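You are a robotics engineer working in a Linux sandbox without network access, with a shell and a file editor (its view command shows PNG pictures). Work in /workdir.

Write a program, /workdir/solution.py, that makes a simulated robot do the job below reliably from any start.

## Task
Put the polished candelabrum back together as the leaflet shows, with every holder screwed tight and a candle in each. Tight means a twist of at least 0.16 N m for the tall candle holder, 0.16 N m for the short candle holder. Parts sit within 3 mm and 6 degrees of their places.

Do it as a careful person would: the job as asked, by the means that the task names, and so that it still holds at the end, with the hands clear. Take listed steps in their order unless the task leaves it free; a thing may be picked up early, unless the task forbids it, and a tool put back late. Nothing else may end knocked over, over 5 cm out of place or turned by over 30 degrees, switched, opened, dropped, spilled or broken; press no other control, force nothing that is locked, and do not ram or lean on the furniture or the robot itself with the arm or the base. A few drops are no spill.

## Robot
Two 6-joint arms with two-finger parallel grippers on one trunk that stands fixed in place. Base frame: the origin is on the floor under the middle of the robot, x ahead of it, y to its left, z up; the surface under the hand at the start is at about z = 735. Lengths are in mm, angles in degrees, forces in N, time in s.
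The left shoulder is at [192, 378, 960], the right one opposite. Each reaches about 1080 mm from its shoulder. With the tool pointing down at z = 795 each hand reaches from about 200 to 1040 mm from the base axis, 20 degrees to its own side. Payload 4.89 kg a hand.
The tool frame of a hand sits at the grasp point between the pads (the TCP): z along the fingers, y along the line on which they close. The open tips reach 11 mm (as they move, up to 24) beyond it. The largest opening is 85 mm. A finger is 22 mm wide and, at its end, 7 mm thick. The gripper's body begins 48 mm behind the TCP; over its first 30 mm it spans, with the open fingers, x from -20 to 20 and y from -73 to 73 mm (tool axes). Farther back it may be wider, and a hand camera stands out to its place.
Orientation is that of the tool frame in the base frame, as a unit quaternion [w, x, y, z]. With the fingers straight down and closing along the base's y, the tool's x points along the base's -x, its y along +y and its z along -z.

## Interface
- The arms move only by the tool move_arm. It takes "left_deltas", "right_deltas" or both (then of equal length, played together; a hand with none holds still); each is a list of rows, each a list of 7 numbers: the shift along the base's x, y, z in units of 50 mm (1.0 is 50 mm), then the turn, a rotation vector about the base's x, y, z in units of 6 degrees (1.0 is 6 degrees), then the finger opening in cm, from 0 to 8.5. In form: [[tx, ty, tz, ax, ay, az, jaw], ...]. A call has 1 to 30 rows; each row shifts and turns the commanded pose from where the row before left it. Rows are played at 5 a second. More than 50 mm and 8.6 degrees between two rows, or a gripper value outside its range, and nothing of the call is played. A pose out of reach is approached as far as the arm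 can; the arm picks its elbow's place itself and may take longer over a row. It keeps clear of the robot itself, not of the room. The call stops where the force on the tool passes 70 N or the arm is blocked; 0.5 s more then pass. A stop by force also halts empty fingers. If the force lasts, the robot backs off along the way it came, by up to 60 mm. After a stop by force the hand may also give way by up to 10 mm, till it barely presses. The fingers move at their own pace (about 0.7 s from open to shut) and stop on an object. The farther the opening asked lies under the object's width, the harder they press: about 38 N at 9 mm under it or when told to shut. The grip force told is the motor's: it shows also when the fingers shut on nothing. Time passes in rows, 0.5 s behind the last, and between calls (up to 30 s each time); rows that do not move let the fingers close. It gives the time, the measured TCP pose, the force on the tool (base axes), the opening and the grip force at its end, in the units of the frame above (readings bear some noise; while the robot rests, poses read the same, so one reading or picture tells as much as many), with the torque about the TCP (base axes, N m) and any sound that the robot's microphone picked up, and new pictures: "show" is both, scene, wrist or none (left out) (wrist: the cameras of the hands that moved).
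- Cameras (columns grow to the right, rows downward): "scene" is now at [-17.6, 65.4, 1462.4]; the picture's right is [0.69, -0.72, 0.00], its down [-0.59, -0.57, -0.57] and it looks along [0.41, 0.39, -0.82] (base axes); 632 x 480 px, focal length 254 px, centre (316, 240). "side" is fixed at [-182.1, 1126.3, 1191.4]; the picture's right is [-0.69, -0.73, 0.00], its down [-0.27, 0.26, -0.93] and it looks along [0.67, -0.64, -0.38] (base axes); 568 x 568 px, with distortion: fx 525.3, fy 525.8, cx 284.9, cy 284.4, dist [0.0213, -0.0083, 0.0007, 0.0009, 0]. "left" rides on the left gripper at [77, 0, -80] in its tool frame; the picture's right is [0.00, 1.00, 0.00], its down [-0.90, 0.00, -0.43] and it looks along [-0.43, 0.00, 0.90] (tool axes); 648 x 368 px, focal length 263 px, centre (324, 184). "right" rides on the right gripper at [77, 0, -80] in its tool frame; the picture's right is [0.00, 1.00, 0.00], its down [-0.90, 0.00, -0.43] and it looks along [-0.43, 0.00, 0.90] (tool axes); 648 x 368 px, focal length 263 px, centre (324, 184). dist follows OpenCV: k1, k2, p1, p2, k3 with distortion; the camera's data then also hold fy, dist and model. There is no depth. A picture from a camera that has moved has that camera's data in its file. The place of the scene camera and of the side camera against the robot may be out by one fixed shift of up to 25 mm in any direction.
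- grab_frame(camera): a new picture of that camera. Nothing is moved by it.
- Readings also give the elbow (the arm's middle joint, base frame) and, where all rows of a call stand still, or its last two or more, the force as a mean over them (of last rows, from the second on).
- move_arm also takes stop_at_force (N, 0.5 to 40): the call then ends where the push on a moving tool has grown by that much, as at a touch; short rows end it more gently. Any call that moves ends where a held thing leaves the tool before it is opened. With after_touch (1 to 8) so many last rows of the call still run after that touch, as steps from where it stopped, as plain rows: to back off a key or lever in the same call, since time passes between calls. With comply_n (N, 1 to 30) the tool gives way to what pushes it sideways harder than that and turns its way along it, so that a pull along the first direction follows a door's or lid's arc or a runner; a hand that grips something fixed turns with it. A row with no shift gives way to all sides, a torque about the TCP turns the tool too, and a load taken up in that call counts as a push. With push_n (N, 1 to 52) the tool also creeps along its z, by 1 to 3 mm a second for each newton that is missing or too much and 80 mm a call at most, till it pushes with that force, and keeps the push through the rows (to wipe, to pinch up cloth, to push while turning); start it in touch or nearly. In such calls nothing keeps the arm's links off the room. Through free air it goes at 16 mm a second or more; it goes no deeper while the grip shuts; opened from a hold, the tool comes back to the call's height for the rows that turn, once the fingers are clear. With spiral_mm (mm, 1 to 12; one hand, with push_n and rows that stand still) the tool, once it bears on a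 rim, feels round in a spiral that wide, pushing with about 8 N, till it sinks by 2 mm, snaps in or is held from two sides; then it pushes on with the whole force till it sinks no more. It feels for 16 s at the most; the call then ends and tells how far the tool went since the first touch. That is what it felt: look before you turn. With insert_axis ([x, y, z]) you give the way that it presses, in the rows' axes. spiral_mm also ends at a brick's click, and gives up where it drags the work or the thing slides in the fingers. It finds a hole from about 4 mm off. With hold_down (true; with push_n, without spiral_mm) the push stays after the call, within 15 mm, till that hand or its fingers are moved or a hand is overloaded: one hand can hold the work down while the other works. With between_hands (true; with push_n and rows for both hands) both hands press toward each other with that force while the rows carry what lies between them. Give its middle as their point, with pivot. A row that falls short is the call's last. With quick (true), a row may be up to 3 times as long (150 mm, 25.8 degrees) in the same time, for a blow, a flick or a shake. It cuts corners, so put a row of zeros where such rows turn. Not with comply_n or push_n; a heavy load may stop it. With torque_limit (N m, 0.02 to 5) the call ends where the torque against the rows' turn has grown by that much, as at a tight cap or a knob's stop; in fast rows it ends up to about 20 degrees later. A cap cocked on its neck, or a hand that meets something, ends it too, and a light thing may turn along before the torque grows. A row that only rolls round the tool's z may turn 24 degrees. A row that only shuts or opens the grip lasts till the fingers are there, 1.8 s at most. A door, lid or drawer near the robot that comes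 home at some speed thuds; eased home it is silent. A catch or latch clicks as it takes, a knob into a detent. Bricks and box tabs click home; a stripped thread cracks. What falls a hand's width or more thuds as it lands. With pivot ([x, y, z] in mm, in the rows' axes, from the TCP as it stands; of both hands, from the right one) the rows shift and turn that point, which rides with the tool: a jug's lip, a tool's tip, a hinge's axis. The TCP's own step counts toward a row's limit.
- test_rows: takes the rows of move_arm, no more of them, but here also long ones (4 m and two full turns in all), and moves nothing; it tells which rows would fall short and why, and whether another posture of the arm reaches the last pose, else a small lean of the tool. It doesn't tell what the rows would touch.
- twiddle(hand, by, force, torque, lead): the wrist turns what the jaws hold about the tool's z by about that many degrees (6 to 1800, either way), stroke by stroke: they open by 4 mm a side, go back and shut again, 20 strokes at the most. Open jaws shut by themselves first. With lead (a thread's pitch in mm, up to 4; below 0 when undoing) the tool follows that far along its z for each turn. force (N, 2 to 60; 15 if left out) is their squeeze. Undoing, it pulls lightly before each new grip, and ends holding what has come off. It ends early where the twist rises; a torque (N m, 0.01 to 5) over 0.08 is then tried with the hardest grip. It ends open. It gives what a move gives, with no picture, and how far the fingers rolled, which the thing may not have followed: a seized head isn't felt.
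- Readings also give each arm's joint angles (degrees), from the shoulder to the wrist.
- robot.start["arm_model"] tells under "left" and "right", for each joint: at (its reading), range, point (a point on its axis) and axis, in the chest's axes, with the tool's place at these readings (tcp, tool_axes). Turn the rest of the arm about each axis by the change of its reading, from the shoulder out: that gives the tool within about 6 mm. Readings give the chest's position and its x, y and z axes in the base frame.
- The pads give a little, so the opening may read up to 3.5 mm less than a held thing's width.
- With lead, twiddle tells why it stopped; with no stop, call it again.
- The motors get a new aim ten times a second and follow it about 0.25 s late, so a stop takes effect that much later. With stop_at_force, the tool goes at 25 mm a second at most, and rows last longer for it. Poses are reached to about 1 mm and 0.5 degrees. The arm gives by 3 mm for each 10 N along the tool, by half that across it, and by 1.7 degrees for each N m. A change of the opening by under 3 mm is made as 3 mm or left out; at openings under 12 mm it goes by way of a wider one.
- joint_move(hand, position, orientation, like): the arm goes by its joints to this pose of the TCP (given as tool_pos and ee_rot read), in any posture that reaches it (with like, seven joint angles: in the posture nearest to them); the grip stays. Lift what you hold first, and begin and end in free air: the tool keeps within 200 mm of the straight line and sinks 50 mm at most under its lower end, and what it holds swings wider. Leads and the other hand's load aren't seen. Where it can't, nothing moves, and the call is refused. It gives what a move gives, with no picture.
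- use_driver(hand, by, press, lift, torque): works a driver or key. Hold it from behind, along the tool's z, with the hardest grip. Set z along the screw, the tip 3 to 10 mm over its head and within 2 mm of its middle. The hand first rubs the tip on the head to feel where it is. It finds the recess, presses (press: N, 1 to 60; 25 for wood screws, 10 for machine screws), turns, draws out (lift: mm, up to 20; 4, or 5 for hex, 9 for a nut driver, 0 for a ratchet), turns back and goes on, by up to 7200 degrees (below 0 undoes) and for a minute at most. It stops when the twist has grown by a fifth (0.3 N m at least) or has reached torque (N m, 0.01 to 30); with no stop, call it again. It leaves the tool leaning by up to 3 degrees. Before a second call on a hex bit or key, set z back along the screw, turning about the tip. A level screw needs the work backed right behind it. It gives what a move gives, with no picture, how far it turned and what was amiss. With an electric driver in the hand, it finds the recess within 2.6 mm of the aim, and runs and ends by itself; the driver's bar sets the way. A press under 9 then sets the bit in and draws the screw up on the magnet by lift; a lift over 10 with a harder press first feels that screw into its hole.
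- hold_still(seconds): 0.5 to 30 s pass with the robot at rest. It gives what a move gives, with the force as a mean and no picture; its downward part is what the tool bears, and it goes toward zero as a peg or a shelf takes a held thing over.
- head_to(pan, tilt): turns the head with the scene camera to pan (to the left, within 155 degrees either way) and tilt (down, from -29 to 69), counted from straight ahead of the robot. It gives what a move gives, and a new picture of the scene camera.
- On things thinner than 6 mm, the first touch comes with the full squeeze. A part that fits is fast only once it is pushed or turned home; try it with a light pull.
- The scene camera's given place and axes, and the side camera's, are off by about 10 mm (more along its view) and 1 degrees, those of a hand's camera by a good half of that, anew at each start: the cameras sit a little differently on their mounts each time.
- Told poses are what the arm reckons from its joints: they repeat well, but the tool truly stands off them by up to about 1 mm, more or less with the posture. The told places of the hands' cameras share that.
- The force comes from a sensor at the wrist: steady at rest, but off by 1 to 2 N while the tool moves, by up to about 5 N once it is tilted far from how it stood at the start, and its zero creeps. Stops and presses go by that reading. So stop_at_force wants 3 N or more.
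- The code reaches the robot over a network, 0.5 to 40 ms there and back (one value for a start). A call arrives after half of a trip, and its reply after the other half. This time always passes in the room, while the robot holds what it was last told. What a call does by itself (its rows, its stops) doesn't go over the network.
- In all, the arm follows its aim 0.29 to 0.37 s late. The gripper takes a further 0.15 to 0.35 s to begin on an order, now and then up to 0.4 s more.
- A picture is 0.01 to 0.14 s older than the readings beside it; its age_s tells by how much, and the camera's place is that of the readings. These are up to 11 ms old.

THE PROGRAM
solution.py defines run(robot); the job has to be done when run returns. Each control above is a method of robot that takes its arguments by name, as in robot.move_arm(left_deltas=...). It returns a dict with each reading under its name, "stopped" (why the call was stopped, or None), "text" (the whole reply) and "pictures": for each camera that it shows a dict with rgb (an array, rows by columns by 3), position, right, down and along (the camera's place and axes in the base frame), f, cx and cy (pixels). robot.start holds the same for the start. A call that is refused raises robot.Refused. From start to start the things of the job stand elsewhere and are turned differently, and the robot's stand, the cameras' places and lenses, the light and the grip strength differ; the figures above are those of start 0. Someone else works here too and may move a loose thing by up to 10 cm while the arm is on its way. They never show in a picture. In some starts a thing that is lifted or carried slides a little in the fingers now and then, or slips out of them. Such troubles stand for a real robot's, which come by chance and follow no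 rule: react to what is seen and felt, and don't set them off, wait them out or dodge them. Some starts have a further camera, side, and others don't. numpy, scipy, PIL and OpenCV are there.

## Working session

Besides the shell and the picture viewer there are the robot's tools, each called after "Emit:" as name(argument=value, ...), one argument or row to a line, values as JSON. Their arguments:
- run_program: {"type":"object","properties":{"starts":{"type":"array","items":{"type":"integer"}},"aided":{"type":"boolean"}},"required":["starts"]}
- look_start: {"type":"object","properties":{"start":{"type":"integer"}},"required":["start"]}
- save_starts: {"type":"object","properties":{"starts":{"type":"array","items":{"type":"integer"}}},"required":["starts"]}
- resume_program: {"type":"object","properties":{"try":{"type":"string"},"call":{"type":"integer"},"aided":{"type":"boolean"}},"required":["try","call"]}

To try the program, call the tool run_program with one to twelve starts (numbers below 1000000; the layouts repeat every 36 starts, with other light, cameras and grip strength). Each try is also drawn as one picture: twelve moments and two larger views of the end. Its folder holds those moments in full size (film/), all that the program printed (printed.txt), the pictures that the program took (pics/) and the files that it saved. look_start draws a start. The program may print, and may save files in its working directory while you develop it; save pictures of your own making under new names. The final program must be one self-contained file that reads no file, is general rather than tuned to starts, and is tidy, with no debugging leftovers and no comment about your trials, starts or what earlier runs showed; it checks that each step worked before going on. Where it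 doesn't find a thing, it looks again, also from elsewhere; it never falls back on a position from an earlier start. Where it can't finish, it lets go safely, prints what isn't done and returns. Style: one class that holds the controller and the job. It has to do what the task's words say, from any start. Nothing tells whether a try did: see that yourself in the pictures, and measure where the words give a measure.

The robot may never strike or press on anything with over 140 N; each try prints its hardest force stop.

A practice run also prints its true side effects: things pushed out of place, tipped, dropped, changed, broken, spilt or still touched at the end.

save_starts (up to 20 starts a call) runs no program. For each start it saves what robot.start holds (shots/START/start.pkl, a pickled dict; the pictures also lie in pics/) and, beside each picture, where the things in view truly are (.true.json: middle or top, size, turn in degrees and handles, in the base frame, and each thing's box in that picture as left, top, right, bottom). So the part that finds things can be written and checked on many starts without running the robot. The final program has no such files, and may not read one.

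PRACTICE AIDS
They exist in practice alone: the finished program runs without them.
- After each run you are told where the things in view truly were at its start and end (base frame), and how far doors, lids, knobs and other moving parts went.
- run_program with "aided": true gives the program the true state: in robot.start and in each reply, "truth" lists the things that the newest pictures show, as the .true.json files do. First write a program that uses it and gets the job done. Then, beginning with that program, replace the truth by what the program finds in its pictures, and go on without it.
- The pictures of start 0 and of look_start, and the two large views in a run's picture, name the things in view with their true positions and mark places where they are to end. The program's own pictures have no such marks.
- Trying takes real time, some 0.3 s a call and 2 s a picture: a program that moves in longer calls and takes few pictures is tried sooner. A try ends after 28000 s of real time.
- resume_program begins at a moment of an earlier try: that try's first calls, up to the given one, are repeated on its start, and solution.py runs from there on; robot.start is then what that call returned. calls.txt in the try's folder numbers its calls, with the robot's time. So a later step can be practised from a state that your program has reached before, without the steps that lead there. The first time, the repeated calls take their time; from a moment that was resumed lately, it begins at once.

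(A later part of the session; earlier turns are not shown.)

```bash
cd /workdir && cat src/30_parts.py
```

```text
    # ------------------------------------------------------------------ the parts' shapes

    @staticmethod
    def lathe(outline):
        """Points about 1 mm apart on a turned surface, each with its outward normal."""
        rings = []
        for (r0, z0), (r1, z1) in zip(outline, outline[1:]):
            length = np.hypot(r1 - r0, z1 - z0)
            for share in (np.arange(np.ceil(length)) + 0.5) / np.ceil(length):
                r, z = r0 + share * (r1 - r0), z0 + share * (z1 - z0)
                angles = np.linspace(0, 2 * np.pi, int(2 * np.pi * r) + 3, endpoint=False)
                c, s, out, up = np.cos(angles), np.sin(angles), (z1 - z0) / length, (r0 - r1) / length
                rings.append(np.stack([r * c, r * s, z + 0 * c, out * c, out * s, up + 0 * c], 1))
        return np.vstack(rings)

    def shape(self, kind):
        """The surface of a kind of part, with the origin under its middle."""
        pieces = [self.lathe(KINDS[kind].outline)]
        if kind == "base":
            plate = self.grid(6.0 * UP, 0.0, (BASE_HALF - 0.5,) * 2, 1.0).reshape(-1, 3)
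            plate = plate[np.hypot(plate[:, 0], plate[:, 1]) > 53.0]
            pieces.append(np.hstack([plate, np.tile(UP, (len(plate), 1))]))
        if kind == "branch":
            arm = [self.lathe(ARM_END) + [ARM_REACH, 0, 0, 0, 0, 0]]
            curve = np.array([(r, 0.0, z) for r, z in ARM_CURVE])
            for start, end in zip(curve, curve[1:]):
                length = np.linalg.norm(end - start)
                tube = self.lathe([(4.5, 0), (4.5, length)]).reshape(-1, 2, 3) @ self.axes_along((end - start) / length).T
                arm.append((tube + [start, 0 * start]).reshape(-1, 6))
            arm = np.vstack(arm).reshape(-1, 2, 3)
            pieces += [(arm @ self.spin(yaw).T).reshape(-1, 6) for yaw in (0, 90, 180, 270)]
        points, normals = np.hsplit(np.vstack(pieces).astype(np.float32), 2)
        hollow = "holder" in kind and ((points * normals)[:, :2].sum(1) < -1.0) | (
            (np.hypot(points[:, 0], points[:, 1]) < 11.5) & (points[:, 2] > points[:, 2].max() - 19))
        height = points[:, 2].max()
        outer = points[np.argsort(-np.linalg.norm(points - height / 2 * UP, axis=1))]
        hull = outer[np.unique(np.floor(outer / 12.0), axis=0, return_index=True)[1]]
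        return SimpleNamespace(points=points, normals=normals, plain=hollow | np.full(len(points), kind == "candle"),
                               hull=hull, solids=self.enclosure(kind), height=height,
                               radius=np.hypot(points[:, 0], points[:, 1]).max())

    def part_axes(self, yaw, tilt):
        """The axes of a part whose top leans by tilt toward the heading yaw."""
        return self.spin(yaw) @ Rotation.from_euler("y", tilt, degrees=True).as_matrix()

    def ground(self, points):
        return np.where((np.abs(self.in_mat_axes(points)[..., :2]) < MAT_HALF).all(-1), MAT_Z, TABLE_Z)

    def put(self, kind, middle, yaw=0.0, tilt=0.0, z=None):
        """A part with its middle over the given place: resting on the table, or with its foot at z."""
        shape, axes = self.shapes[kind], self.part_axes(yaw, tilt)
        foot = np.array([middle[0], middle[1], 0.0]) - axes[:, 2] * shape.height / 2 * [1, 1, 0]
        if z is None:
            points = foot + shape.points[::3] @ axes.T
            foot[2] = MAT_Z if kind in ("base", "branch") else (self.ground(points) - points[:, 2]).max()
        else:
            foot[2] = z
        return SimpleNamespace(kind=kind, foot=foot, middle=foot + axes[:, 2] * shape.height / 2, axes=axes,
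                               yaw=yaw, tilt=tilt, z=z, gain=0.0, match=0.0, merit=0.0, sure=False, place=None)

    # ------------------------------------------------------------------ finding parts

    def evidence(self, view, kind):
        """Per pixel, from -1 to 1: how much it looks like that kind of part; 0 where it is hidden."""
        key = "ivory" if kind == "candle" else "silver"
        if key not in view.maps:
            red, blue, green = self.colours(view, 0.7)
            if key == "silver":
                warmth = (np.exp(red) - np.minimum(1.0, np.exp(blue))) * green / (green + 54.0)
                likeness = np.clip((0.05 - warmth) / 0.03, -1.0, np.clip(green / 70.0, 0.5, 1.0))
                mirrored = self.shows(view, self.mat_solid(-4.0)) & (red + 3.0 * blue < 0.05) & (blue < -0.03)
                likeness[mirrored] = np.maximum(likeness, np.clip((0.13 - warmth) / 0.03, -0.05, 0.7))[mirrored]
            else:
                likeness = np.clip(np.min([(-0.118 - blue) / 0.015, (blue + 0.23) / 0.04, (0.13 - red) / 0.03], 0), -1.0, 1.0)
            for screen in self.grey_things() if key == "silver" else ():
                likeness[self.shows(view, screen)] = 0.0
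            view.maps[key] = (likeness * self.unhidden(view)).astype(np.float32)
        return view.maps[key]

    def grey_things(self):
        """Boxes around what is as colourless as silver: the robot's stand, the leaflet and the prop behind it."""
        if not self.leaflet:
            return self.own_body()[:1]
        yaw = self.bearing(self.leaflet.axes[:, 1]) - 90.0
        behind = self.leaflet.centre + 70.0 * self.heading(yaw)
        return [self.own_body()[0], self.leaflet, self.box((*behind[:2], TABLE_Z), yaw, PROP_HALF)]

    @staticmethod
    def meets(box, origin, rays):
        """For each ray from the origin, whether it meets the box."""
        origin, rays = (origin - box.centre) @ box.axes, rays @ box.axes
        first, second = ((side * box.half - origin) / (rays + 1e-9) for side in (-1, 1))
        return np.maximum(np.minimum(first, second).max(-1), 0.0) < np.maximum(first, second).min(-1)

    def shows(self, view, box):
        """True on the pixels whose rays meet the box."""
        rows, columns = view.rgb.shape[:2]
        met = self.meets(box, view.at, self.rays(view, np.dstack(np.meshgrid(np.arange(0.5, columns, 2), np.arange(0.5, rows, 2)))))
        return cv2.resize(met.astype(np.uint8), (columns, rows), interpolation=cv2.INTER_NEAREST) > 0

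    def by_leaflet(self, part):
        """Whether the part is at or past the mat's far edge, where the paper that it mirrors looks like the table."""
        return bool(self.leaflet) and self.in_mat_axes(part.middle)[0] > MAT_HALF[0] - 15.0

    def sprite(self, part, view, cell=1.5):
        """Evenly spread points of the part that the camera sees, and how silvery each should look.

        Polished metal looks silvery only where it mirrors the room; elsewhere it mirrors the table or the leaflet.
        """
        shape = self.shapes[part.kind]
        eye = ((view.at - part.foot) @ part.axes).astype(np.float32)
        toward = eye - shape.points
        facing = (toward * shape.normals).sum(1)
        front = np.flatnonzero(facing > 0)
        across = self.axes_along(eye / np.linalg.norm(eye)).astype(np.float32)
        local = toward[front] @ across
        scale = np.linalg.norm(eye) / cell / np.maximum(local[:, 2:], 1.0)
        cells = np.round(local[:, :2] * scale)
        order = np.argsort(local[:, 2])
        nearest = order[np.unique((cells[:, 0] * 4096 + cells[:, 1])[order], return_index=True)[1]]
        seen = front[nearest]
        points = eye - np.column_stack([cells[nearest] / scale[nearest], local[nearest, 2]]) @ across.T
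        mirrored = (2 * facing[seen, None] * shape.normals[seen] - toward[seen]) @ part.axes.T
        silvery = np.clip(0.6 + 2.5 * mirrored[:, 2] / np.linalg.norm(toward[seen], axis=1), 0.0, 1.0)
        if self.by_leaflet(part):
            silvery[self.meets(self.leaflet, part.middle, mirrored)] *= 0.15
        area = (cell * (view.at[2] - MAT_Z) / max(view.at[2] - part.foot[2], 50.0)) ** 2
        return points, np.where(shape.plain[seen], 1.0 if part.kind == "candle" else 0.7, silvery) * area

    def cover(self, part, view, grow=0):
        """1 on the pixels that the part covers."""
        mask = np.zeros(view.rgb.shape[:2], np.uint8)
        points = part.foot + self.shapes[part.kind].points @ part.axes.T
        pixels = np.round(self.project(view, points[(points - view.at) @ view.axes[:, 2] > 30.0])).astype(int)
        pixels = pixels[(pixels >= 0).all(1) & (pixels < mask.shape[::-1]).all(1)]
        mask[pixels[:, 1], pixels[:, 0]] = 1
        mask = cv2.morphologyEx(mask, cv2.MORPH_CLOSE, np.ones((5, 5), np.uint8))
        return cv2.dilate(mask, np.ones((2 * grow + 1,) * 2, np.uint8))

    def scenes(self, views, kind, others):
        """The views, each with its evidence for a kind of part, less what other parts account for."""
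        scenes = []
        for view in views:
            evidence = self.evidence(view, kind).copy()
            if self.rack:
                evidence[self.shows(view, self.rack) & (evidence < -0.1)] = -0.1
            for other in others:
                self.account_for(other, view, evidence)
            scenes.append((view, evidence))
        return scenes

    def account_for(self, part, view, evidence):
        evidence[self.cover(part, view, 1) > 0] = -0.15

    def nearest_scenes(self, scenes, place, count):
        """The few scenes that show the surroundings of a place best."""
        around = self.grid(place, 0.0, (20.0, 20.0), 10.0)
        worth = [(self.sample(view, evidence, around) != 0).mean() ** 2 * (view.at - place)[2]
                 / np.linalg.norm(view.at - place) ** 2 for view, evidence in scenes]
        return [scenes[index] for index in np.argsort(worth)[::-1][:count] if worth[index] > 0.3 * max(worth)]

    def try_moves(self, part, scenes, sprites, shifts, turns=(0.0,)):
        """The silver that the part explains (mm² a view) when shifted and turned in each given way."""
        gains = np.zeros((len(turns), len(shifts)))
        for (view, evidence), (points, weights) in zip(scenes, sprites):
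            lit = weights > 0
            offsets = part.foot - part.middle + points[lit] @ part.axes.T
            for row, turn in enumerate(turns):
                places = part.middle + offsets @ self.spin(turn).T + shifts[:, None]
                gains[row] += self.sample(view, evidence, places) @ weights[lit]
        return gains / max(len(scenes), 1)

    def best_move(self, part, scenes, reach, count, turn=0.0, cell=1.5):
        """The part at the best of a grid of nearby places and headings."""
        sprites = [self.sprite(part, view, cell) for view, _ in scenes]
        shifts = self.grid(np.zeros(3), 0.0, (reach, reach), 2 * reach / (count - 1)).reshape(-1, 3)
        turns = np.linspace(-turn, turn, 5) if turn else (0.0,)
        gains = self.try_moves(part, scenes, sprites, shifts, turns)
        row, column = np.unravel_index(gains.argmax(), gains.shape)
        moved = self.put(part.kind, part.middle + shifts[column], part.yaw + turns[row], part.tilt, part.z)
        moved.gain = gains[row, column]
        shown = [(self.sample(view, evidence, (moved.foot + points @ moved.axes.T)[None]) != 0) @ weights
                 for (view, evidence), (points, weights) in zip(scenes, sprites)]
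        moved.match = moved.gain / max(np.mean(shown) if shown else 0.0, 100.0)
        return moved

    def edges(self, view):
        """Per pixel, the strength and doubled direction of any edge, as a vector no longer than 1."""
        if "edges" not in view.maps:
            rgb = cv2.GaussianBlur(view.rgb.astype(np.float32), (0, 0), 0.8)
            du, dv = (cv2.Sobel(rgb, -1, *order, scale=1 / 8) for order in ((1, 0), (0, 1)))
            size = np.sqrt((du * du + dv * dv).sum(2))
            scale = self.unhidden(view, 0) / ((size + 0.1) * (size + 14.0))
            view.maps["edges"] = np.dstack([(du * du - dv * dv).sum(2) * scale, 2 * (du * dv).sum(2) * scale])
        return view.maps["edges"]

    def ring(self, centre, radius, axes=np.eye(3)):
        """Points along a circle, each with the circle's direction there."""
        angles = np.linspace(0, 2 * np.pi, int(3 * radius) + 16, endpoint=False)
        out = np.outer(np.cos(angles), axes[:, 0]) + np.outer(np.sin(angles), axes[:, 1])
        return np.stack([centre + radius * out, np.cross(axes[:, 2], out)], 1)

    def edge_support(self, views, lines, shifts):
        """For each shift of the lines, how well edges in the pictures run along them, up to about 0.7."""
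        support = np.zeros(len(shifts))
        for view in views:
            run = self.project(view, lines.sum(1)) - self.project(view, lines[:, 0])
            angles = 2 * np.arctan2(run[:, 1], run[:, 0])
            seen = self.sample(view, self.edges(view), lines[:, 0] + shifts[:, None], cv2.INTER_CUBIC)
            support -= (seen[..., 0] @ np.cos(angles) + seen[..., 1] @ np.sin(angles)) / len(lines)
        return support / len(views)

    def snap(self, views, lines, reach, axes=np.eye(3)):
        """The shift, along the first two axes, that lays the lines on edges, and their support there."""
        shift = np.zeros(3)
        for span, pitch in ((reach, 0.5), (0.5, 0.1)):
            shifts = shift + self.grid(np.zeros(3), 0.0, (span, span), pitch).reshape(-1, 3) @ axes.T
            support = self.edge_support(views, lines, shifts)
            shift = shifts[support.argmax()]
        return shift, support.max()

    def on_edge(self, part, margin=0.0):
        """Whether the part lies across the mat's edge, where it may lean any way."""
        points = part.foot + self.shapes[part.kind].points[::9] @ part.axes.T
        inside = (MAT_HALF - np.abs(self.in_mat_axes(points)[:, :2])).min(1)
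        return part.z is None and part.kind not in ("base", "branch") and inside.min() < margin and inside.max() > -margin

    def refine(self, part, scenes, reach=6.0):
        big = self.shapes[part.kind].radius > 40.0
        while reach > 0.4:
            turn = reach * (0.8 if big else 3.0) if big or part.tilt % 180 else 0.0
            part = self.best_move(part, scenes, reach, 5, turn, 2.5 if big else 1.5)
            if self.on_edge(part) and part.tilt % 180:
                part = max((self.best_move(self.put(part.kind, part.middle, part.yaw, part.tilt + lean * reach),
                                           scenes, reach / 2, 3) for lean in (0.0, -2.0, 2.0)),
                           key=lambda fit: fit.gain - SETTLING * fit.middle[2])
            reach *= 0.55
        if 0.0 < abs(part.tilt) < 10.0:
            return self.best_move(self.put(part.kind, part.middle), scenes, 1.0, 5)
        return part

    def guesses(self, kind, place):
        """The ways in which a part of this kind may rest at a place."""
        if kind in ("base", "branch"):
            return [self.put(kind, place, yaw) for yaw in np.arange(0.0, 90.0, 7.5)]
        guesses = [self.put(kind, place, yaw, tilt) for tilt in KINDS[kind].tilts
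                   for yaw in (np.arange(0.0, 360.0, 22.5) if tilt % 180 else (0.0,))]
        if kind == "pan":
            guesses.append(self.put(kind, place, z=MAT_Z + PEG_HEIGHT))
        if kind not in ("pan", "candle") and self.on_edge(guesses[0], 15.0):
            local = self.in_mat_axes(place)[:2]
            across = np.argmax(np.abs(local) - MAT_HALF)
            local[across] = np.sign(local[across]) * MAT_HALF[across]
            guesses += [self.put(kind, self.on_mat(*local), self.mat.yaw + yaw, 25.0 if kind == "collar" else 50.0)
                        for yaw in range(0, 360, 45)]
        return guesses

    def rims(self, part):
        """The part's sharp edges, as points with their directions."""
        lines = [self.ring(z * UP, radius) for radius, z in KINDS[part.kind].rims]
        for out in map(self.heading, (0, 90, 180, 270)):
            along = np.cross(UP, out)
            if part.kind == "branch":
                lines.append(self.ring(ARM_REACH * out + DISC[1] * UP, DISC[0]))
            if part.kind == "base":
                lines.append([(BASE_HALF * out + step * along + 6.0 * UP, along) for step in np.arange(-55.0, 56.0, 2.0)])
        return np.vstack(lines) @ part.axes.T + [part.foot, np.zeros(3)]

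    def align(self, part, views, reach=3.0):
        """The standing part laid on its edges in the pictures, and how well they support it."""
        fits = []
        for span, count in ((3.0, 7), (0.5, 5)) if part.kind in ("base", "branch") else ((0.0, 1),):
            for turn in np.linspace(-span, span, count):
                turned = self.put(part.kind, part.middle, part.yaw + turn, part.tilt, part.z)
                shift, support = self.snap(views, self.rims(turned), reach)
                fits.append((self.put(part.kind, part.middle + shift, turned.yaw, part.tilt, part.z), support))
            part, reach = max(fits, key=lambda fit: fit[1])[0], 1.0
        return max(fits, key=lambda fit: fit[1])

    def judge(self, part, scenes):
        """Gives a fit its merit: usual poses count more, and so do clear rims; a patch of something larger counts less."""
        part.merit = part.gain * (0.7 if part.tilt == 180 or (part.kind == "collar" and part.tilt > 60) else 1.0)
        if part.kind == "candle" and part.tilt:
            hull = part.foot + self.shapes["candle"].hull @ part.axes.T
            in_rack = self.rack and self.distance([self.rack], np.column_stack([hull, np.zeros(len(hull))])).min() < -6.0
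            part.merit *= 0.0 if in_rack else 0.5
        if part.tilt % 180:
            settled = min(self.put(part.kind, part.middle, part.yaw, tilt).middle[2]
                          for tilt in part.tilt + np.arange(-24.0, 25.0, 4.0))
            part.merit -= SETTLING * (part.middle[2] - settled)
            if np.abs(np.subtract(KINDS[part.kind].tilts, part.tilt)).min() > 8.0 and not self.on_edge(part):
                part.merit *= 0.5
        if self.ground(part.middle) == TABLE_Z:
            around = self.ring(part.middle, self.shapes[part.kind].radius + 25.0)[None, :, 0]
            part.merit *= np.mean([self.sample(view, evidence, around) < 0.4 for view, evidence in scenes]) ** 2
        if KINDS[part.kind].rims and part.tilt < 60 and part.kind != "branch":
            support = self.snap([view for view, _ in scenes], self.rims(part), 3.0)[1]
            part.merit += 700.0 * max(support - 0.3, 0.0)
        return part

    def rough_fit(self, guess, scenes):
        """The best place near a guess; looked for once more if the ground there is at another height."""
        cell = 4.0 if self.shapes[guess.kind].radius > 40.0 else 2.5
        fit = self.best_move(guess, scenes, 16.0, 9, cell=cell)
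        return self.best_move(fit, scenes, 8.0, 5, cell=cell) if abs(fit.middle[2] - guess.middle[2]) > 2.0 else fit

    def identify(self, kinds, place, scenes):
        """The best fit of a part of one of these kinds near a place."""
        fits = []
        for kind in kinds:
            rough = sorted((self.rough_fit(guess, scenes[:3]) for guess in self.guesses(kind, place)), key=lambda fit: -fit.gain)
            best_of_pose = {(fit.tilt, fit.z): fit for fit in rough[::-1]}.values()
            fits += [self.judge(self.refine(fit, scenes), scenes) for rank, fit in enumerate(rough)
                     if (rank < 2 or any(fit is best for best in best_of_pose))
                     and fit.gain > max((0.5 if fit.tilt else 0.2) * rough[0].gain, 0.0)]
        return max(fits, key=lambda fit: fit.merit, default=None)

    def plausible(self, fit):
        if fit is None or self.in_mat_axes(fit.middle)[0] < TABLE_FRONT:
            return False
        least = min(5.0 * self.shapes[fit.kind].radius ** 1.3, 800.0) * (0.65 if self.by_leaflet(fit) else 1.0)
        return fit.match > 0.15 and fit.merit > least

    def ruled_out(self, fit):
        """Whether a close look or the fingers have lately found no part in this place."""
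        return any(np.linalg.norm(fit.middle - middle) < radius for middle, radius in self.barren[-3:])

    def spots(self, scenes, size, heights):
        """Places on the table where the views agree on a patch of about this size, the plainest first."""
        agreed = []
        for z in heights:
            points = self.grid(self.on_mat(60.0, 0.0, z), self.mat.yaw, (264.0, 480.0), 3.0)
            mean, weight = self.mosaic(scenes, points)
            agreed.append(cv2.GaussianBlur(mean, (0, 0), size / 12.0))
        agreed = np.max(agreed, 0)
        points[..., 2] = MAT_Z + 12.0
        agreed[(self.in_mat_axes(points)[..., 0] < TABLE_FRONT) | (weight < 0.3) | self.behind_leaflet(points)] = -1.0
        peaks = (agreed == cv2.dilate(agreed, np.ones((9, 9), np.uint8))) & (agreed > -0.08) & (agreed != 0.0)
        return points[peaks][np.argsort(-agreed[peaks])]

    def behind_leaflet(self, points):
        if not self.leaflet:
            return False
        local = (points - self.leaflet.centre) @ self.leaflet.axes
        return (local[..., 0] > -self.leaflet.half[0] - 15.0) & (np.abs(local[..., 1]) < self.leaflet.half[1])

    def of_kind(self, kind):
        return [part for part in self.parts if part.kind == kind]

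    def base(self):
        return self.of_kind("base")[0]

    def from_base(self, part):
        return np.linalg.norm((part.middle - self.base().foot)[:2])

    def missing(self, kinds=KINDS):
        return [kind for kind in kinds if len(self.of_kind(kind)) < KINDS[kind].count]

    def take_stock(self, views):
        """Searches the pictures for the parts whose places aren't known, the biggest kinds first."""
        for kinds, size, heights in ((["base"], 100, [752]), (["candle"], 18, [750, 790, 815]), (["pan"], 44, [748, 758]),
                                     (["branch"], 20, [784]), (SMALL_KINDS, 14, [750, 762, 774, 786, 798])):
            if not self.missing(kinds):
                continue
            scenes = self.scenes(views, kinds[0], self.parts)
            places = self.spots(scenes, size, heights)[:3 if size > 50 else 16]
            fits = {}
            while self.missing(kinds):
                for index, place in enumerate(places):
                    if index not in fits:
                        fits[index] = self.identify(self.missing(kinds), place, self.nearest_scenes(scenes, place, 5))
                best = max((fit for fit in fits.values() if self.plausible(fit) and not self.ruled_out(fit)),
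                           key=lambda fit: fit.merit, default=None)
                if best is None:
                    break
                self.parts.append(best)
                for view, evidence in scenes:
                    self.account_for(best, view, evidence)
                fits = {index: fit for index, fit in fits.items() if fit is None or (
                    fit.kind in self.missing(kinds) and np.linalg.norm(fit.middle - best.middle) > 70.0)}
            self.note_fixtures()

    def note_fixtures(self):
        """Learns from the candles and pans where their rack and their pegs stand."""
        standing = [self.in_mat_axes(part.foot) for part in self.of_kind("candle") if part.tilt == 0]
        if len(standing) > 2 and not self.rack:
            low, high = np.min(standing, 0), np.max(standing, 0)
            self.rack = self.box(self.on_mat(*(low + high)[:2] / 2), self.mat.yaw, (high - low) * [0.5, 0.5, 0] + RACK_MARGIN)
        if not self.pegs:
            self.pegs = [self.rod(part.foot - PEG_HEIGHT * UP, part.foot + 8.0 * UP, 11.0)
                         for part in self.of_kind("pan") if part.z == MAT_Z + PEG_HEIGHT]
```

```bash
cd /workdir && cat src/40_handle.py
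```

```text
    # ------------------------------------------------------------------ looking before handling

    def close_views(self, target, distance, hands=None):
        """Two pictures of a place from close by, from different sides."""
        hands = hands or self.hands_for(target)
        ahead = self.bearing(target - self.arms[hands[0]].root)
        views = [self.look(hands, target, distance, ahead + turn, pitch) for turn, pitch in ((45, 66), (-35, 84))]
        if not any(views):
            raise RuntimeError("no camera gets near enough to look")
        return list(filter(None, views))

    def others(self, part):
        return [other for other in self.parts if other is not part]

    def loose(self, kind):
        return [part for part in self.of_kind(kind) if part.place is None]

    def lose(self, part):
        self.parts, self.lost = self.others(part), True

    def rule_out(self, part, radius):
        self.lose(part)
        self.barren.append((part.middle, radius))

    def inspect(self, part):
        """Looks closely at a loose part. What is there takes its place in the list; None if nothing is."""
        views = self.close_views(part.middle, 150.0 + 0.7 * self.shapes[part.kind].radius + 0.4 * self.shapes[part.kind].height)
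        scenes = self.scenes(views, part.kind, self.others(part))
        kinds = [place.kind for place in PLACES if not self.fitted(place)]
        kinds = [kind for kind in SMALL_KINDS if kind in kinds] if part.kind in SMALL_KINDS else [part.kind]
        fit = self.identify(kinds, part.middle, scenes)
        self.dev_part('inspect', fit, part)  #DEV
        if not self.plausible(fit):
            self.rule_out(part, 12.0)
            return None
        fit.sure, fit.views = True, views
        self.parts = self.others(part) + [fit]
        return fit

    def search(self):
        """Looks over the table again, each time from another side; forgets the parts that have gone, finds the missing."""
        self.searches += 1
        self.note('search', self.searches, self.missing())  #DEV
        views = self.overview((35.0, -35.0, 90.0, -90.0, 15.0, 60.0, -60.0)[(self.searches - 1) % 7])
        self.parts = [part for part in self.parts
                      if part.place or part.kind == "base" or self.match_near(part, views, 9.0) > -0.1]
        self.take_stock(views)
        self.lost = False
        self.dev_stock()  #DEV

    def look_for(self, kind):
        """Searches till nothing is lost and a loose part of this kind is known. It may have been taken for another."""
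        for _ in range(4):
            if self.lost:
                self.search()
            doubtful = [part for some in SMALL_KINDS for part in self.loose(some) if kind in SMALL_KINDS]
            for part in sorted(doubtful, key=lambda part: (part.sure, part.merit)):
                if not self.loose(kind):
                    self.inspect(part)
            if self.loose(kind):
                return
            self.lost = True
        self.barren = []
        raise RuntimeError(f"no {kind} is to be found")

    def match_near(self, part, views, reach):
        """How well the part matches the pictures at the best place within reach, from -1 to 1."""
        scenes = self.nearest_scenes(self.scenes(views, part.kind, self.others(part)), part.middle, 3)
        match = self.best_move(part, scenes, reach, 2 * int(np.ceil(reach / 3.0)) + 1, cell=2.0).match
        if reach == 9.0 and match < 0.3: self.note('  near', part.kind, self.in_mat_axes(part.middle).round(), round(match, 2))  #DEV
        return match

    def still_there(self, part, views):
        self.note('  still', part.kind, round(self.match_near(part, views, 2.0), 2), round(self.match_near(part, views, 15.0), 2))  #DEV
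        return self.match_near(part, views, 2.0) > max(self.match_near(part, views, 15.0) - 0.3, -0.25)

    # ------------------------------------------------------------------ grips

    def margins(self, hand, poses, width, opening, rise=LIFT, retreat=BACK_OFF, without=None):
        """The room that the hand has at each pose, coming along its fingers or going up; -99 if it has none."""
        back = np.zeros_like(poses)
        back[:, :3] = -self.tool_axes(poses)[:, :, 2]
        above = np.minimum(*(self.clearance(hand, poses, jaws, self.table_top()) for jaws in (width, opening)))
        gaps = np.where(above > 1.2, 60.0, -99.0)
        things = self.things(without) + self.arm_solids(self.other(hand), self.rest_pose(self.other(hand)))
        for station, jaws in ((poses, opening), (poses, width), (poses + retreat / 2 * back, opening),
                              (poses + retreat * back, opening), (self.raised(poses, rise / 2), width),
                              (self.raised(poses, rise), width)):
            fit = gaps > 1.5
            gaps[fit] = np.minimum(gaps[fit], self.clearance(hand, station[fit], jaws, things))
        return np.where(gaps > 1.5, gaps, -99.0)

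    def strain(self, hand, poses, gaps):
        """How awkward each pose is: tight, tilted, near the end of a joint or far from the present heading."""
        slack = self.posture_at(hand, poses).slack
        return (5.0 * np.maximum(10.0 - gaps, 0.0) + 0.8 * np.abs(poses[:, 4]) + 0.05 * np.maximum(120.0 - slack[:, 5], 0.0)
                + 0.8 * np.maximum(30.0 - slack.min(1), 0.0) + 0.03 * np.abs(self.wrap(poses[:, 3] - self.pose(hand)[3])))

    def grip_place(self, part, askew=0.0):
        """Where the fingers meet a part and how wide it is there; on a lying part they may be set askew."""
        if not askew:
            width, height = KINDS[part.kind].grip
            return part.foot + height * part.axes[:, 2], width
        across = self.heading(part.yaw + askew + 90.0)
        extent = (part.foot - part.middle + self.shapes[part.kind].points @ part.axes.T) @ across
        return part.middle + (extent.max() + extent.min()) / 2 * across, np.ptp(extent)

    def grip_poses(self, place, width, yaws, tilts, bite):
        """Poses in which the finger tips reach by bite beyond the gripping place."""
        poses = np.array([[0.0, 0.0, 0.0, yaw, tilt] for yaw in yaws for tilt in tilts])
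        poses[:, :3] = place - (self.tip_reach(width) - bite) * self.tool_axes(poses)[:, :, 2]
        return poses

    def failures(self, poses):
        """For each pose, how many grips much like it have failed."""
        apart = np.abs(poses[:, None] - np.reshape(self.misgrips, (-1, 5)))
        return ((np.linalg.norm(apart[..., :3], axis=2) < 25.0) & (np.abs(self.wrap(2.0 * apart[..., 3])) < 50.0)
                & (apart[..., 4] < 10.0)).sum(1)

    def grips(self, part, askew=0.0, cramped=False):
        """The workable ways to take a part, the easiest first; failing all others, those with a short approach.

        An overturned pan is pinched by its rim, with the fingers' lowest corners flush on the ground.
        """
        rise, retreat = (30.0, 35.0) if cramped else (LIFT, BACK_OFF)
        place, width = self.grip_place(part, askew)
        if part.kind == "branch":
            yaws = part.yaw + np.array([45.0, 135.0, 225.0, 315.0])
        elif part.tilt % 180:
            yaws = part.yaw + askew + np.array([0.0, 180.0])
        else:
            yaws = self.mat.yaw + np.arange(0.0, 360.0, 15.0)
        leeway = 0.25 * width if askew % 90 or part.kind == "branch" else 4.5
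        flush = part.kind == "pan" and part.tilt == 180
        bites = {0.0: 0.0} if flush else BITES
        grips = []
        for hand, (spare, wide_cost), bite in itertools.product(self.calibrated, SPARES.items(), bites):
            if width + spare > 85.0:
                continue
            poses = self.grip_poses(place, width, yaws, LYING_TILTS if part.tilt else TILTS, bite)
            if flush:
                poses[:, :3] += 3.0 * UP - FINGER_HALF * np.sign(poses[:, 4:]) * self.tool_axes(poses)[:, :, 0]
            gaps = self.margins(hand, poses, width, width + spare, rise, retreat, part)
            costs = self.strain(hand, poses, gaps) + wide_cost + bites[bite] + 150.0 * self.failures(poses)
            grips += [SimpleNamespace(hand=hand, pose=pose, bite=bite, width=width, leeway=leeway, flush=flush,
                                      opening=width + spare, rise=rise, retreat=retreat, cost=cost + 60.0 * cramped)
                      for pose, cost in zip(poses[gaps > 0], costs[gaps > 0])]
        return sorted(grips, key=lambda grip: grip.cost) if grips or cramped else self.grips(part, askew, True)

    def hold(self, part, pose, width):
        """How a part sits in a hand that closes on it at this pose, and the hand's tilt, if any, that stands it up."""
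        axes, height = self.tool_axes(pose), KINDS[part.kind].grip[1]
        if abs(part.axes[:, 2] @ axes[:, 1]) > 0.2:
            own_axes, foot, upright = axes.T @ part.axes, (part.foot - pose[:3]) @ axes, None
        else:
            lean = part.tilt if abs(self.wrap(part.yaw - pose[3])) < 90.0 else -part.tilt
            own_axes, upright = axes.T @ (self.part_axes(pose[3], lean) if part.tilt else part.axes), self.wrap(pose[4] + lean)
            foot = (part.foot + height * part.axes[:, 2] - pose[:3]) @ axes * [1, 0, 1] - height * own_axes[:, 2]
        return SimpleNamespace(kind=part.kind, foot=foot, axes=own_axes, tilt=part.tilt, upright=upright,
                               hull=foot + self.shapes[part.kind].hull @ own_axes.T, width=width)

    def backed(self, pose, by):
        return np.array([*(pose[:3] - by * self.tool_axes(pose)[:, 2]), *pose[3:]])

    def holding(self, hand):
        return bool(self.held[hand]) and self.reading[f"{hand}_grip_width"] > self.jaw[hand] + 2.5

    def miss(self, part, pose):
        """Notes a failed grip. After several in one place, what was seen there is no longer taken for a part."""
        part.sure = False
        self.misgrips.append(pose)
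        if sum(np.linalg.norm((pose - other)[:3]) < 45.0 for other in self.misgrips) % 4 == 0:
            self.rule_out(part, 50.0)

    def pick(self, part, grip):
        """Takes the part and lifts it. False if it can't be got at, isn't where it was seen or isn't caught well."""
        hand = grip.hand
        self.rest(self.other(hand))
        self.set_jaw(hand, grip.opening)
        if not self.travel(hand, self.backed(grip.pose, grip.retreat)):
            self.note('no way to', part.kind)  #DEV
            self.miss(part, grip.pose)
            return False
        view = self.picture(hand)
        if not self.still_there(part, [view]):
            self.note('not there any more')  #DEV
            part.sure = False
            return False
        exact = self.align(part, part.views + [view])[0] if part.tilt == 0 and KINDS[part.kind].rims else part
        self.dev_part('exact', exact, part)  #DEV
        pose = grip.pose + [*(exact.foot - part.foot), exact.yaw - part.yaw, 0.0]
        self.slide(hand, self.backed(pose, 0.7 * grip.retreat))
        self.slide(hand, pose, stop_at_force=5.0)
        arrived = np.linalg.norm(self.pose(hand)[:3] - pose[:3]) < 3.0
        if arrived and grip.flush:
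            self.set_jaw(hand, grip.width + 6.0)
            self.slide(hand, self.raised(pose, -9.0), 2.0, stop_at_force=3.0)
        width = self.set_jaw(hand, grip.width - grip.leeway - SQUEEZE) if arrived else 0.0
        self.note('pick', part.kind, hand, pose[3:].round(), 'bite', grip.bite, 'open', grip.opening, 'cost', round(grip.cost), 'w', width, self.reading[f'{hand}_grasp_force'], (self.pose(hand) - pose)[:3].round(1))  #DEV
        if abs(width - grip.width) > grip.leeway:
            self.set_jaw(hand, grip.opening)
            self.slide(hand, self.backed(pose, grip.retreat))
            self.miss(part, pose)
            return False
        self.held[hand] = self.hold(exact, np.array([*self.pose(hand)[:3], *pose[3:]]), width)
        self.parts = self.others(part)
        for station, step in zip(self.way_up(hand, pose, grip.rise), (10.0, 20.0, 20.0)):
            if not (self.slide(hand, station, step) and self.holding(hand)):
                raise RuntimeError(f"the {part.kind} slipped out or got caught")
        return True

    def way_up(self, hand, pose, rise):
        """The stations of a lift. A part from near the table's front is first brought inward, low over the felt."""
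        low, short = self.raised(pose, 14.0), -60.0 - self.in_mat_axes(pose[:3])[0]
        for inward in short * np.array([1.0, 0.7, 0.4]) if short > 20.0 else ():
            inside = low + [*inward * self.heading(self.mat.yaw), 0.0, 0.0]
            high = self.raised(inside, rise - 14.0)
            way = np.vstack([np.linspace(low, inside, 10), np.linspace(inside, high, 5)])
            if self.clearance(hand, way, self.held[hand].width, self.things(), self.load_balls(hand)).min() > 4.0:
                return low, inside, high
        return self.raised(pose, 25.0), self.raised(pose, rise)

    def release(self, hand):
        """Opens the hand and draws it back along its fingers."""
        self.set_jaw(hand, self.held[hand].width + RELEASE)
        self.held[hand], pose = None, self.pose(hand)
        self.slide(hand, self.within_reach(hand, pose, self.backed(pose, BACK_OFF)))

    # ------------------------------------------------------------------ setting parts down

    def free_spots(self, hand, kind, without):
        """Places on the felt with room for a part, the roomiest and handiest first."""
        radius = self.shapes[kind].radius
        spots = self.grid(self.on_mat(0.0, 0.0), self.mat.yaw, MAT_HALF - radius - 25.0, 15.0).reshape(-1, 3)
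        spots = spots[np.linalg.norm(spots - self.base().foot, axis=1) > SPREAD + 15.0]
        balls = np.stack([np.column_stack([spots + z * UP, np.full(len(spots), 40.0 + radius)]) for z in (20.0, 110.0)])
        room = self.distance(self.things(without), balls).min(0) + 40.0
        unhandy = sum(np.maximum(np.abs(np.linalg.norm((spots - self.arms[user].root)[:, :2], axis=1) - 580.0), 120.0)
                      for user in (hand, self.hands_for(self.base().foot)[0]))
        chosen = []
        near_front = np.maximum(-20.0 - self.in_mat_axes(spots)[:, 0], 0.0)
        for index in np.argsort(0.12 * unhandy + 0.4 * near_front - np.minimum(room, 80.0)):
            if room[index] > 12.0 and all(np.linalg.norm(spots[index] - spot) > 50.0 for spot in chosen):
                chosen.append(spots[index])
        return chosen[:25]

    def landings(self, hand, held, tilt, without=None):
        """Poses that set a held part down on the felt with the hand at this tilt, each with the part as left."""
        shape, upward = self.shapes[held.kind], self.tool_axes(np.array([0.0, 0.0, 0.0, 0.0, tilt]))[2]
        lean = np.degrees(np.arccos(np.clip(upward @ held.axes[:, 2], -1.0, 1.0)))
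        rest = min(KINDS[held.kind].tilts, key=lambda rest: abs(lean - rest))
        for spot in self.free_spots(hand, held.kind, without):
            poses = np.array([[0.0, 0.0, 0.0, yaw, tilt] for yaw in np.arange(0.0, 360.0, 60.0 if rest else 30.0)])
            axes = self.tool_axes(poses)
            poses[:, :3] = spot - axes @ (held.foot + shape.height / 2 * held.axes[:, 2])
            poses[:, 2] = MAT_Z + 2.0 - ((held.foot + shape.points @ held.axes.T) @ upward).min()
            gaps = self.margins(hand, poses, held.width, held.width + RELEASE, without=without)
            for index in np.argsort(self.strain(hand, poses, gaps))[:None if rest else 1]:
                if gaps[index] > 6.0:
                    own_x, _, own_z = (axes[index] @ held.axes).T
                    yield poses[index], self.put(held.kind, spot, self.bearing(own_z if rest % 180 else own_x), rest)

    def set_down(self, hand, pose, part):
        """Leaves the held part on the felt. False, with nothing moved, if there is no way to the pose."""
        if not self.travel(hand, self.raised(pose, LIFT)):
            return False
        self.slide(hand, self.raised(pose, 35.0))
        self.slide(hand, self.raised(pose, -12.0), stop_at_force=3.0)
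        self.note('set down', part.kind, part.tilt, self.in_mat_axes(part.middle).round(), pose[3:].round(), 'dz', (self.pose(hand) - pose)[2].round(1))  #DEV
        self.parts.append(part)
        self.release(hand)
        return True

    def standing_tilts(self, held):
        """The hand's tilts at which a held part comes to stand once it is let go; if it is upside down, to tip over."""
        if held.upright is None:
            return []
        leeway = 84.0 if held.tilt > 150.0 else 22.0 if held.kind == "collar" else 4.0
        tilts = np.clip([held.upright, held.upright - 20.0 * np.sign(held.upright)], min(LYING_TILTS), max(LYING_TILTS))
        return [float(tilt) for tilt in tilts if abs(held.upright - tilt) < leeway]

    def shifts(self, part, grips):
        """Ways to move a part to free felt, as grip, landing and the part as left; those that stand it up first."""
        options = {}
        for grip in grips:
            held = self.hold(part, grip.pose, grip.width)
            costs = {tilt: 0.8 * abs(tilt) + 2.0 * abs(held.upright - tilt) for tilt in self.standing_tilts(held)}
            for tilt, cost in {grip.pose[4]: 200.0 + part.tilt, **costs}.items():
                options.setdefault((grip.hand, grip.pose[4], grip.bite, tilt), (grip.cost + cost, grip, held, tilt))
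        for _, grip, held, tilt in sorted(options.values(), key=lambda option: option[0]):
            for pose, left in itertools.islice(self.landings(grip.hand, held, tilt, part), 8):
                yield grip, pose, left

    def onward_cost(self, part, left, seating_cost):
        """How awkward the next grip would be if the part were left so: one that stands it up, or one that seats it."""
        if np.linalg.norm(left.middle - part.middle) < 30.0 and left.axes[:, 2] @ part.axes[:, 2] > 0.98:
            return np.inf
        self.parts = self.others(part) + [left]
        grips = self.grips(left)
        self.parts = self.others(left) + [part]
        if left.tilt:
            return min((grip.cost for grip in grips if self.standing_tilts(self.hold(left, grip.pose, grip.width))), default=np.inf)
        return min((grip.cost + seating_cost(grip) for grip in grips), default=np.inf)

    def shift(self, part, seating_cost):
        """Moves a part to where a next grip can stand it up or seat it. False if there is no way to."""
        for askew in ASKEW if part.tilt % 180 else (0.0,):
            plans = []
            for grip, pose, left in itertools.islice(self.shifts(part, self.grips(part, askew)), 32):
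                cost = self.onward_cost(part, left, seating_cost)
                if cost < np.inf:
                    plans.append((cost + 2.0 * left.tilt, grip, pose, left))
                if cost < 70.0:
                    break
            if plans:
                _, grip, pose, left = min(plans, key=lambda plan: plan[0])
                if self.pick(part, grip) and not self.set_down(grip.hand, pose, left):
                    self.recover()
                return True
        return False

    def easiest(self, kind):
        """The loose part of a kind that is simplest to take; of equals, the one nearest to the base."""
        def effort(part):
            grips = self.grips(part) if part.tilt else None
            return 0.0 if grips is None else 100.0 + grips[0].cost if grips else 1000.0

        return min(self.loose(kind), key=lambda part: (effort(part), not part.sure, self.from_base(part)))

    def choose(self, place):
        """A loose part for a place, stood up if it lay, and a grip with which it can be seated there."""
        seating_cost = self.seating_cost(place)
        for _ in range(8):
            self.look_for(place.kind)
            part = self.inspect(self.easiest(place.kind))
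            if part is None or part.kind != place.kind:
                continue
            best = None if part.tilt else min(self.grips(part), key=lambda grip: grip.cost + seating_cost(grip), default=None)
            if best and seating_cost(best) < np.inf:
                return part, best
            if not (self.shift(part, seating_cost) or self.clear_around(part)):
                raise RuntimeError(f"there is no way to take the {place.kind}")
        raise RuntimeError(f"no {place.kind} could be found and stood up")

    def move_aside(self, part):
        return self.shift(part, self.seating_cost(next(place for place in PLACES if place.kind == part.kind)))

    def clear_around(self, part):
        """Moves a loose neighbour away from a part that can't be gripped. False if there is none to move."""
        def apart(other):
            return np.linalg.norm((other.middle - part.middle)[:2]) - self.shapes[other.kind].radius

        neighbours = [other for other in self.others(part) if not other.place and other.kind != "base" and apart(other) < 110.0]
        for other in sorted(neighbours, key=apart)[:3]:
            other = self.inspect(other)
            if other is None or self.move_aside(other):
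                return True
        return False

    def make_room(self):
        """Moves parts from under the branch's spread while they can still be reached."""
        for _ in range(6):
            near = [part for kind in ("tall holder", "short holder") for part in self.loose(kind) if self.from_base(part) < SPREAD]
            if self.lost:
                self.search()
            elif near:
                part = self.inspect(near[0])
                if part and self.from_base(part) < SPREAD and not self.move_aside(part):
                    self.clear_around(part)
```

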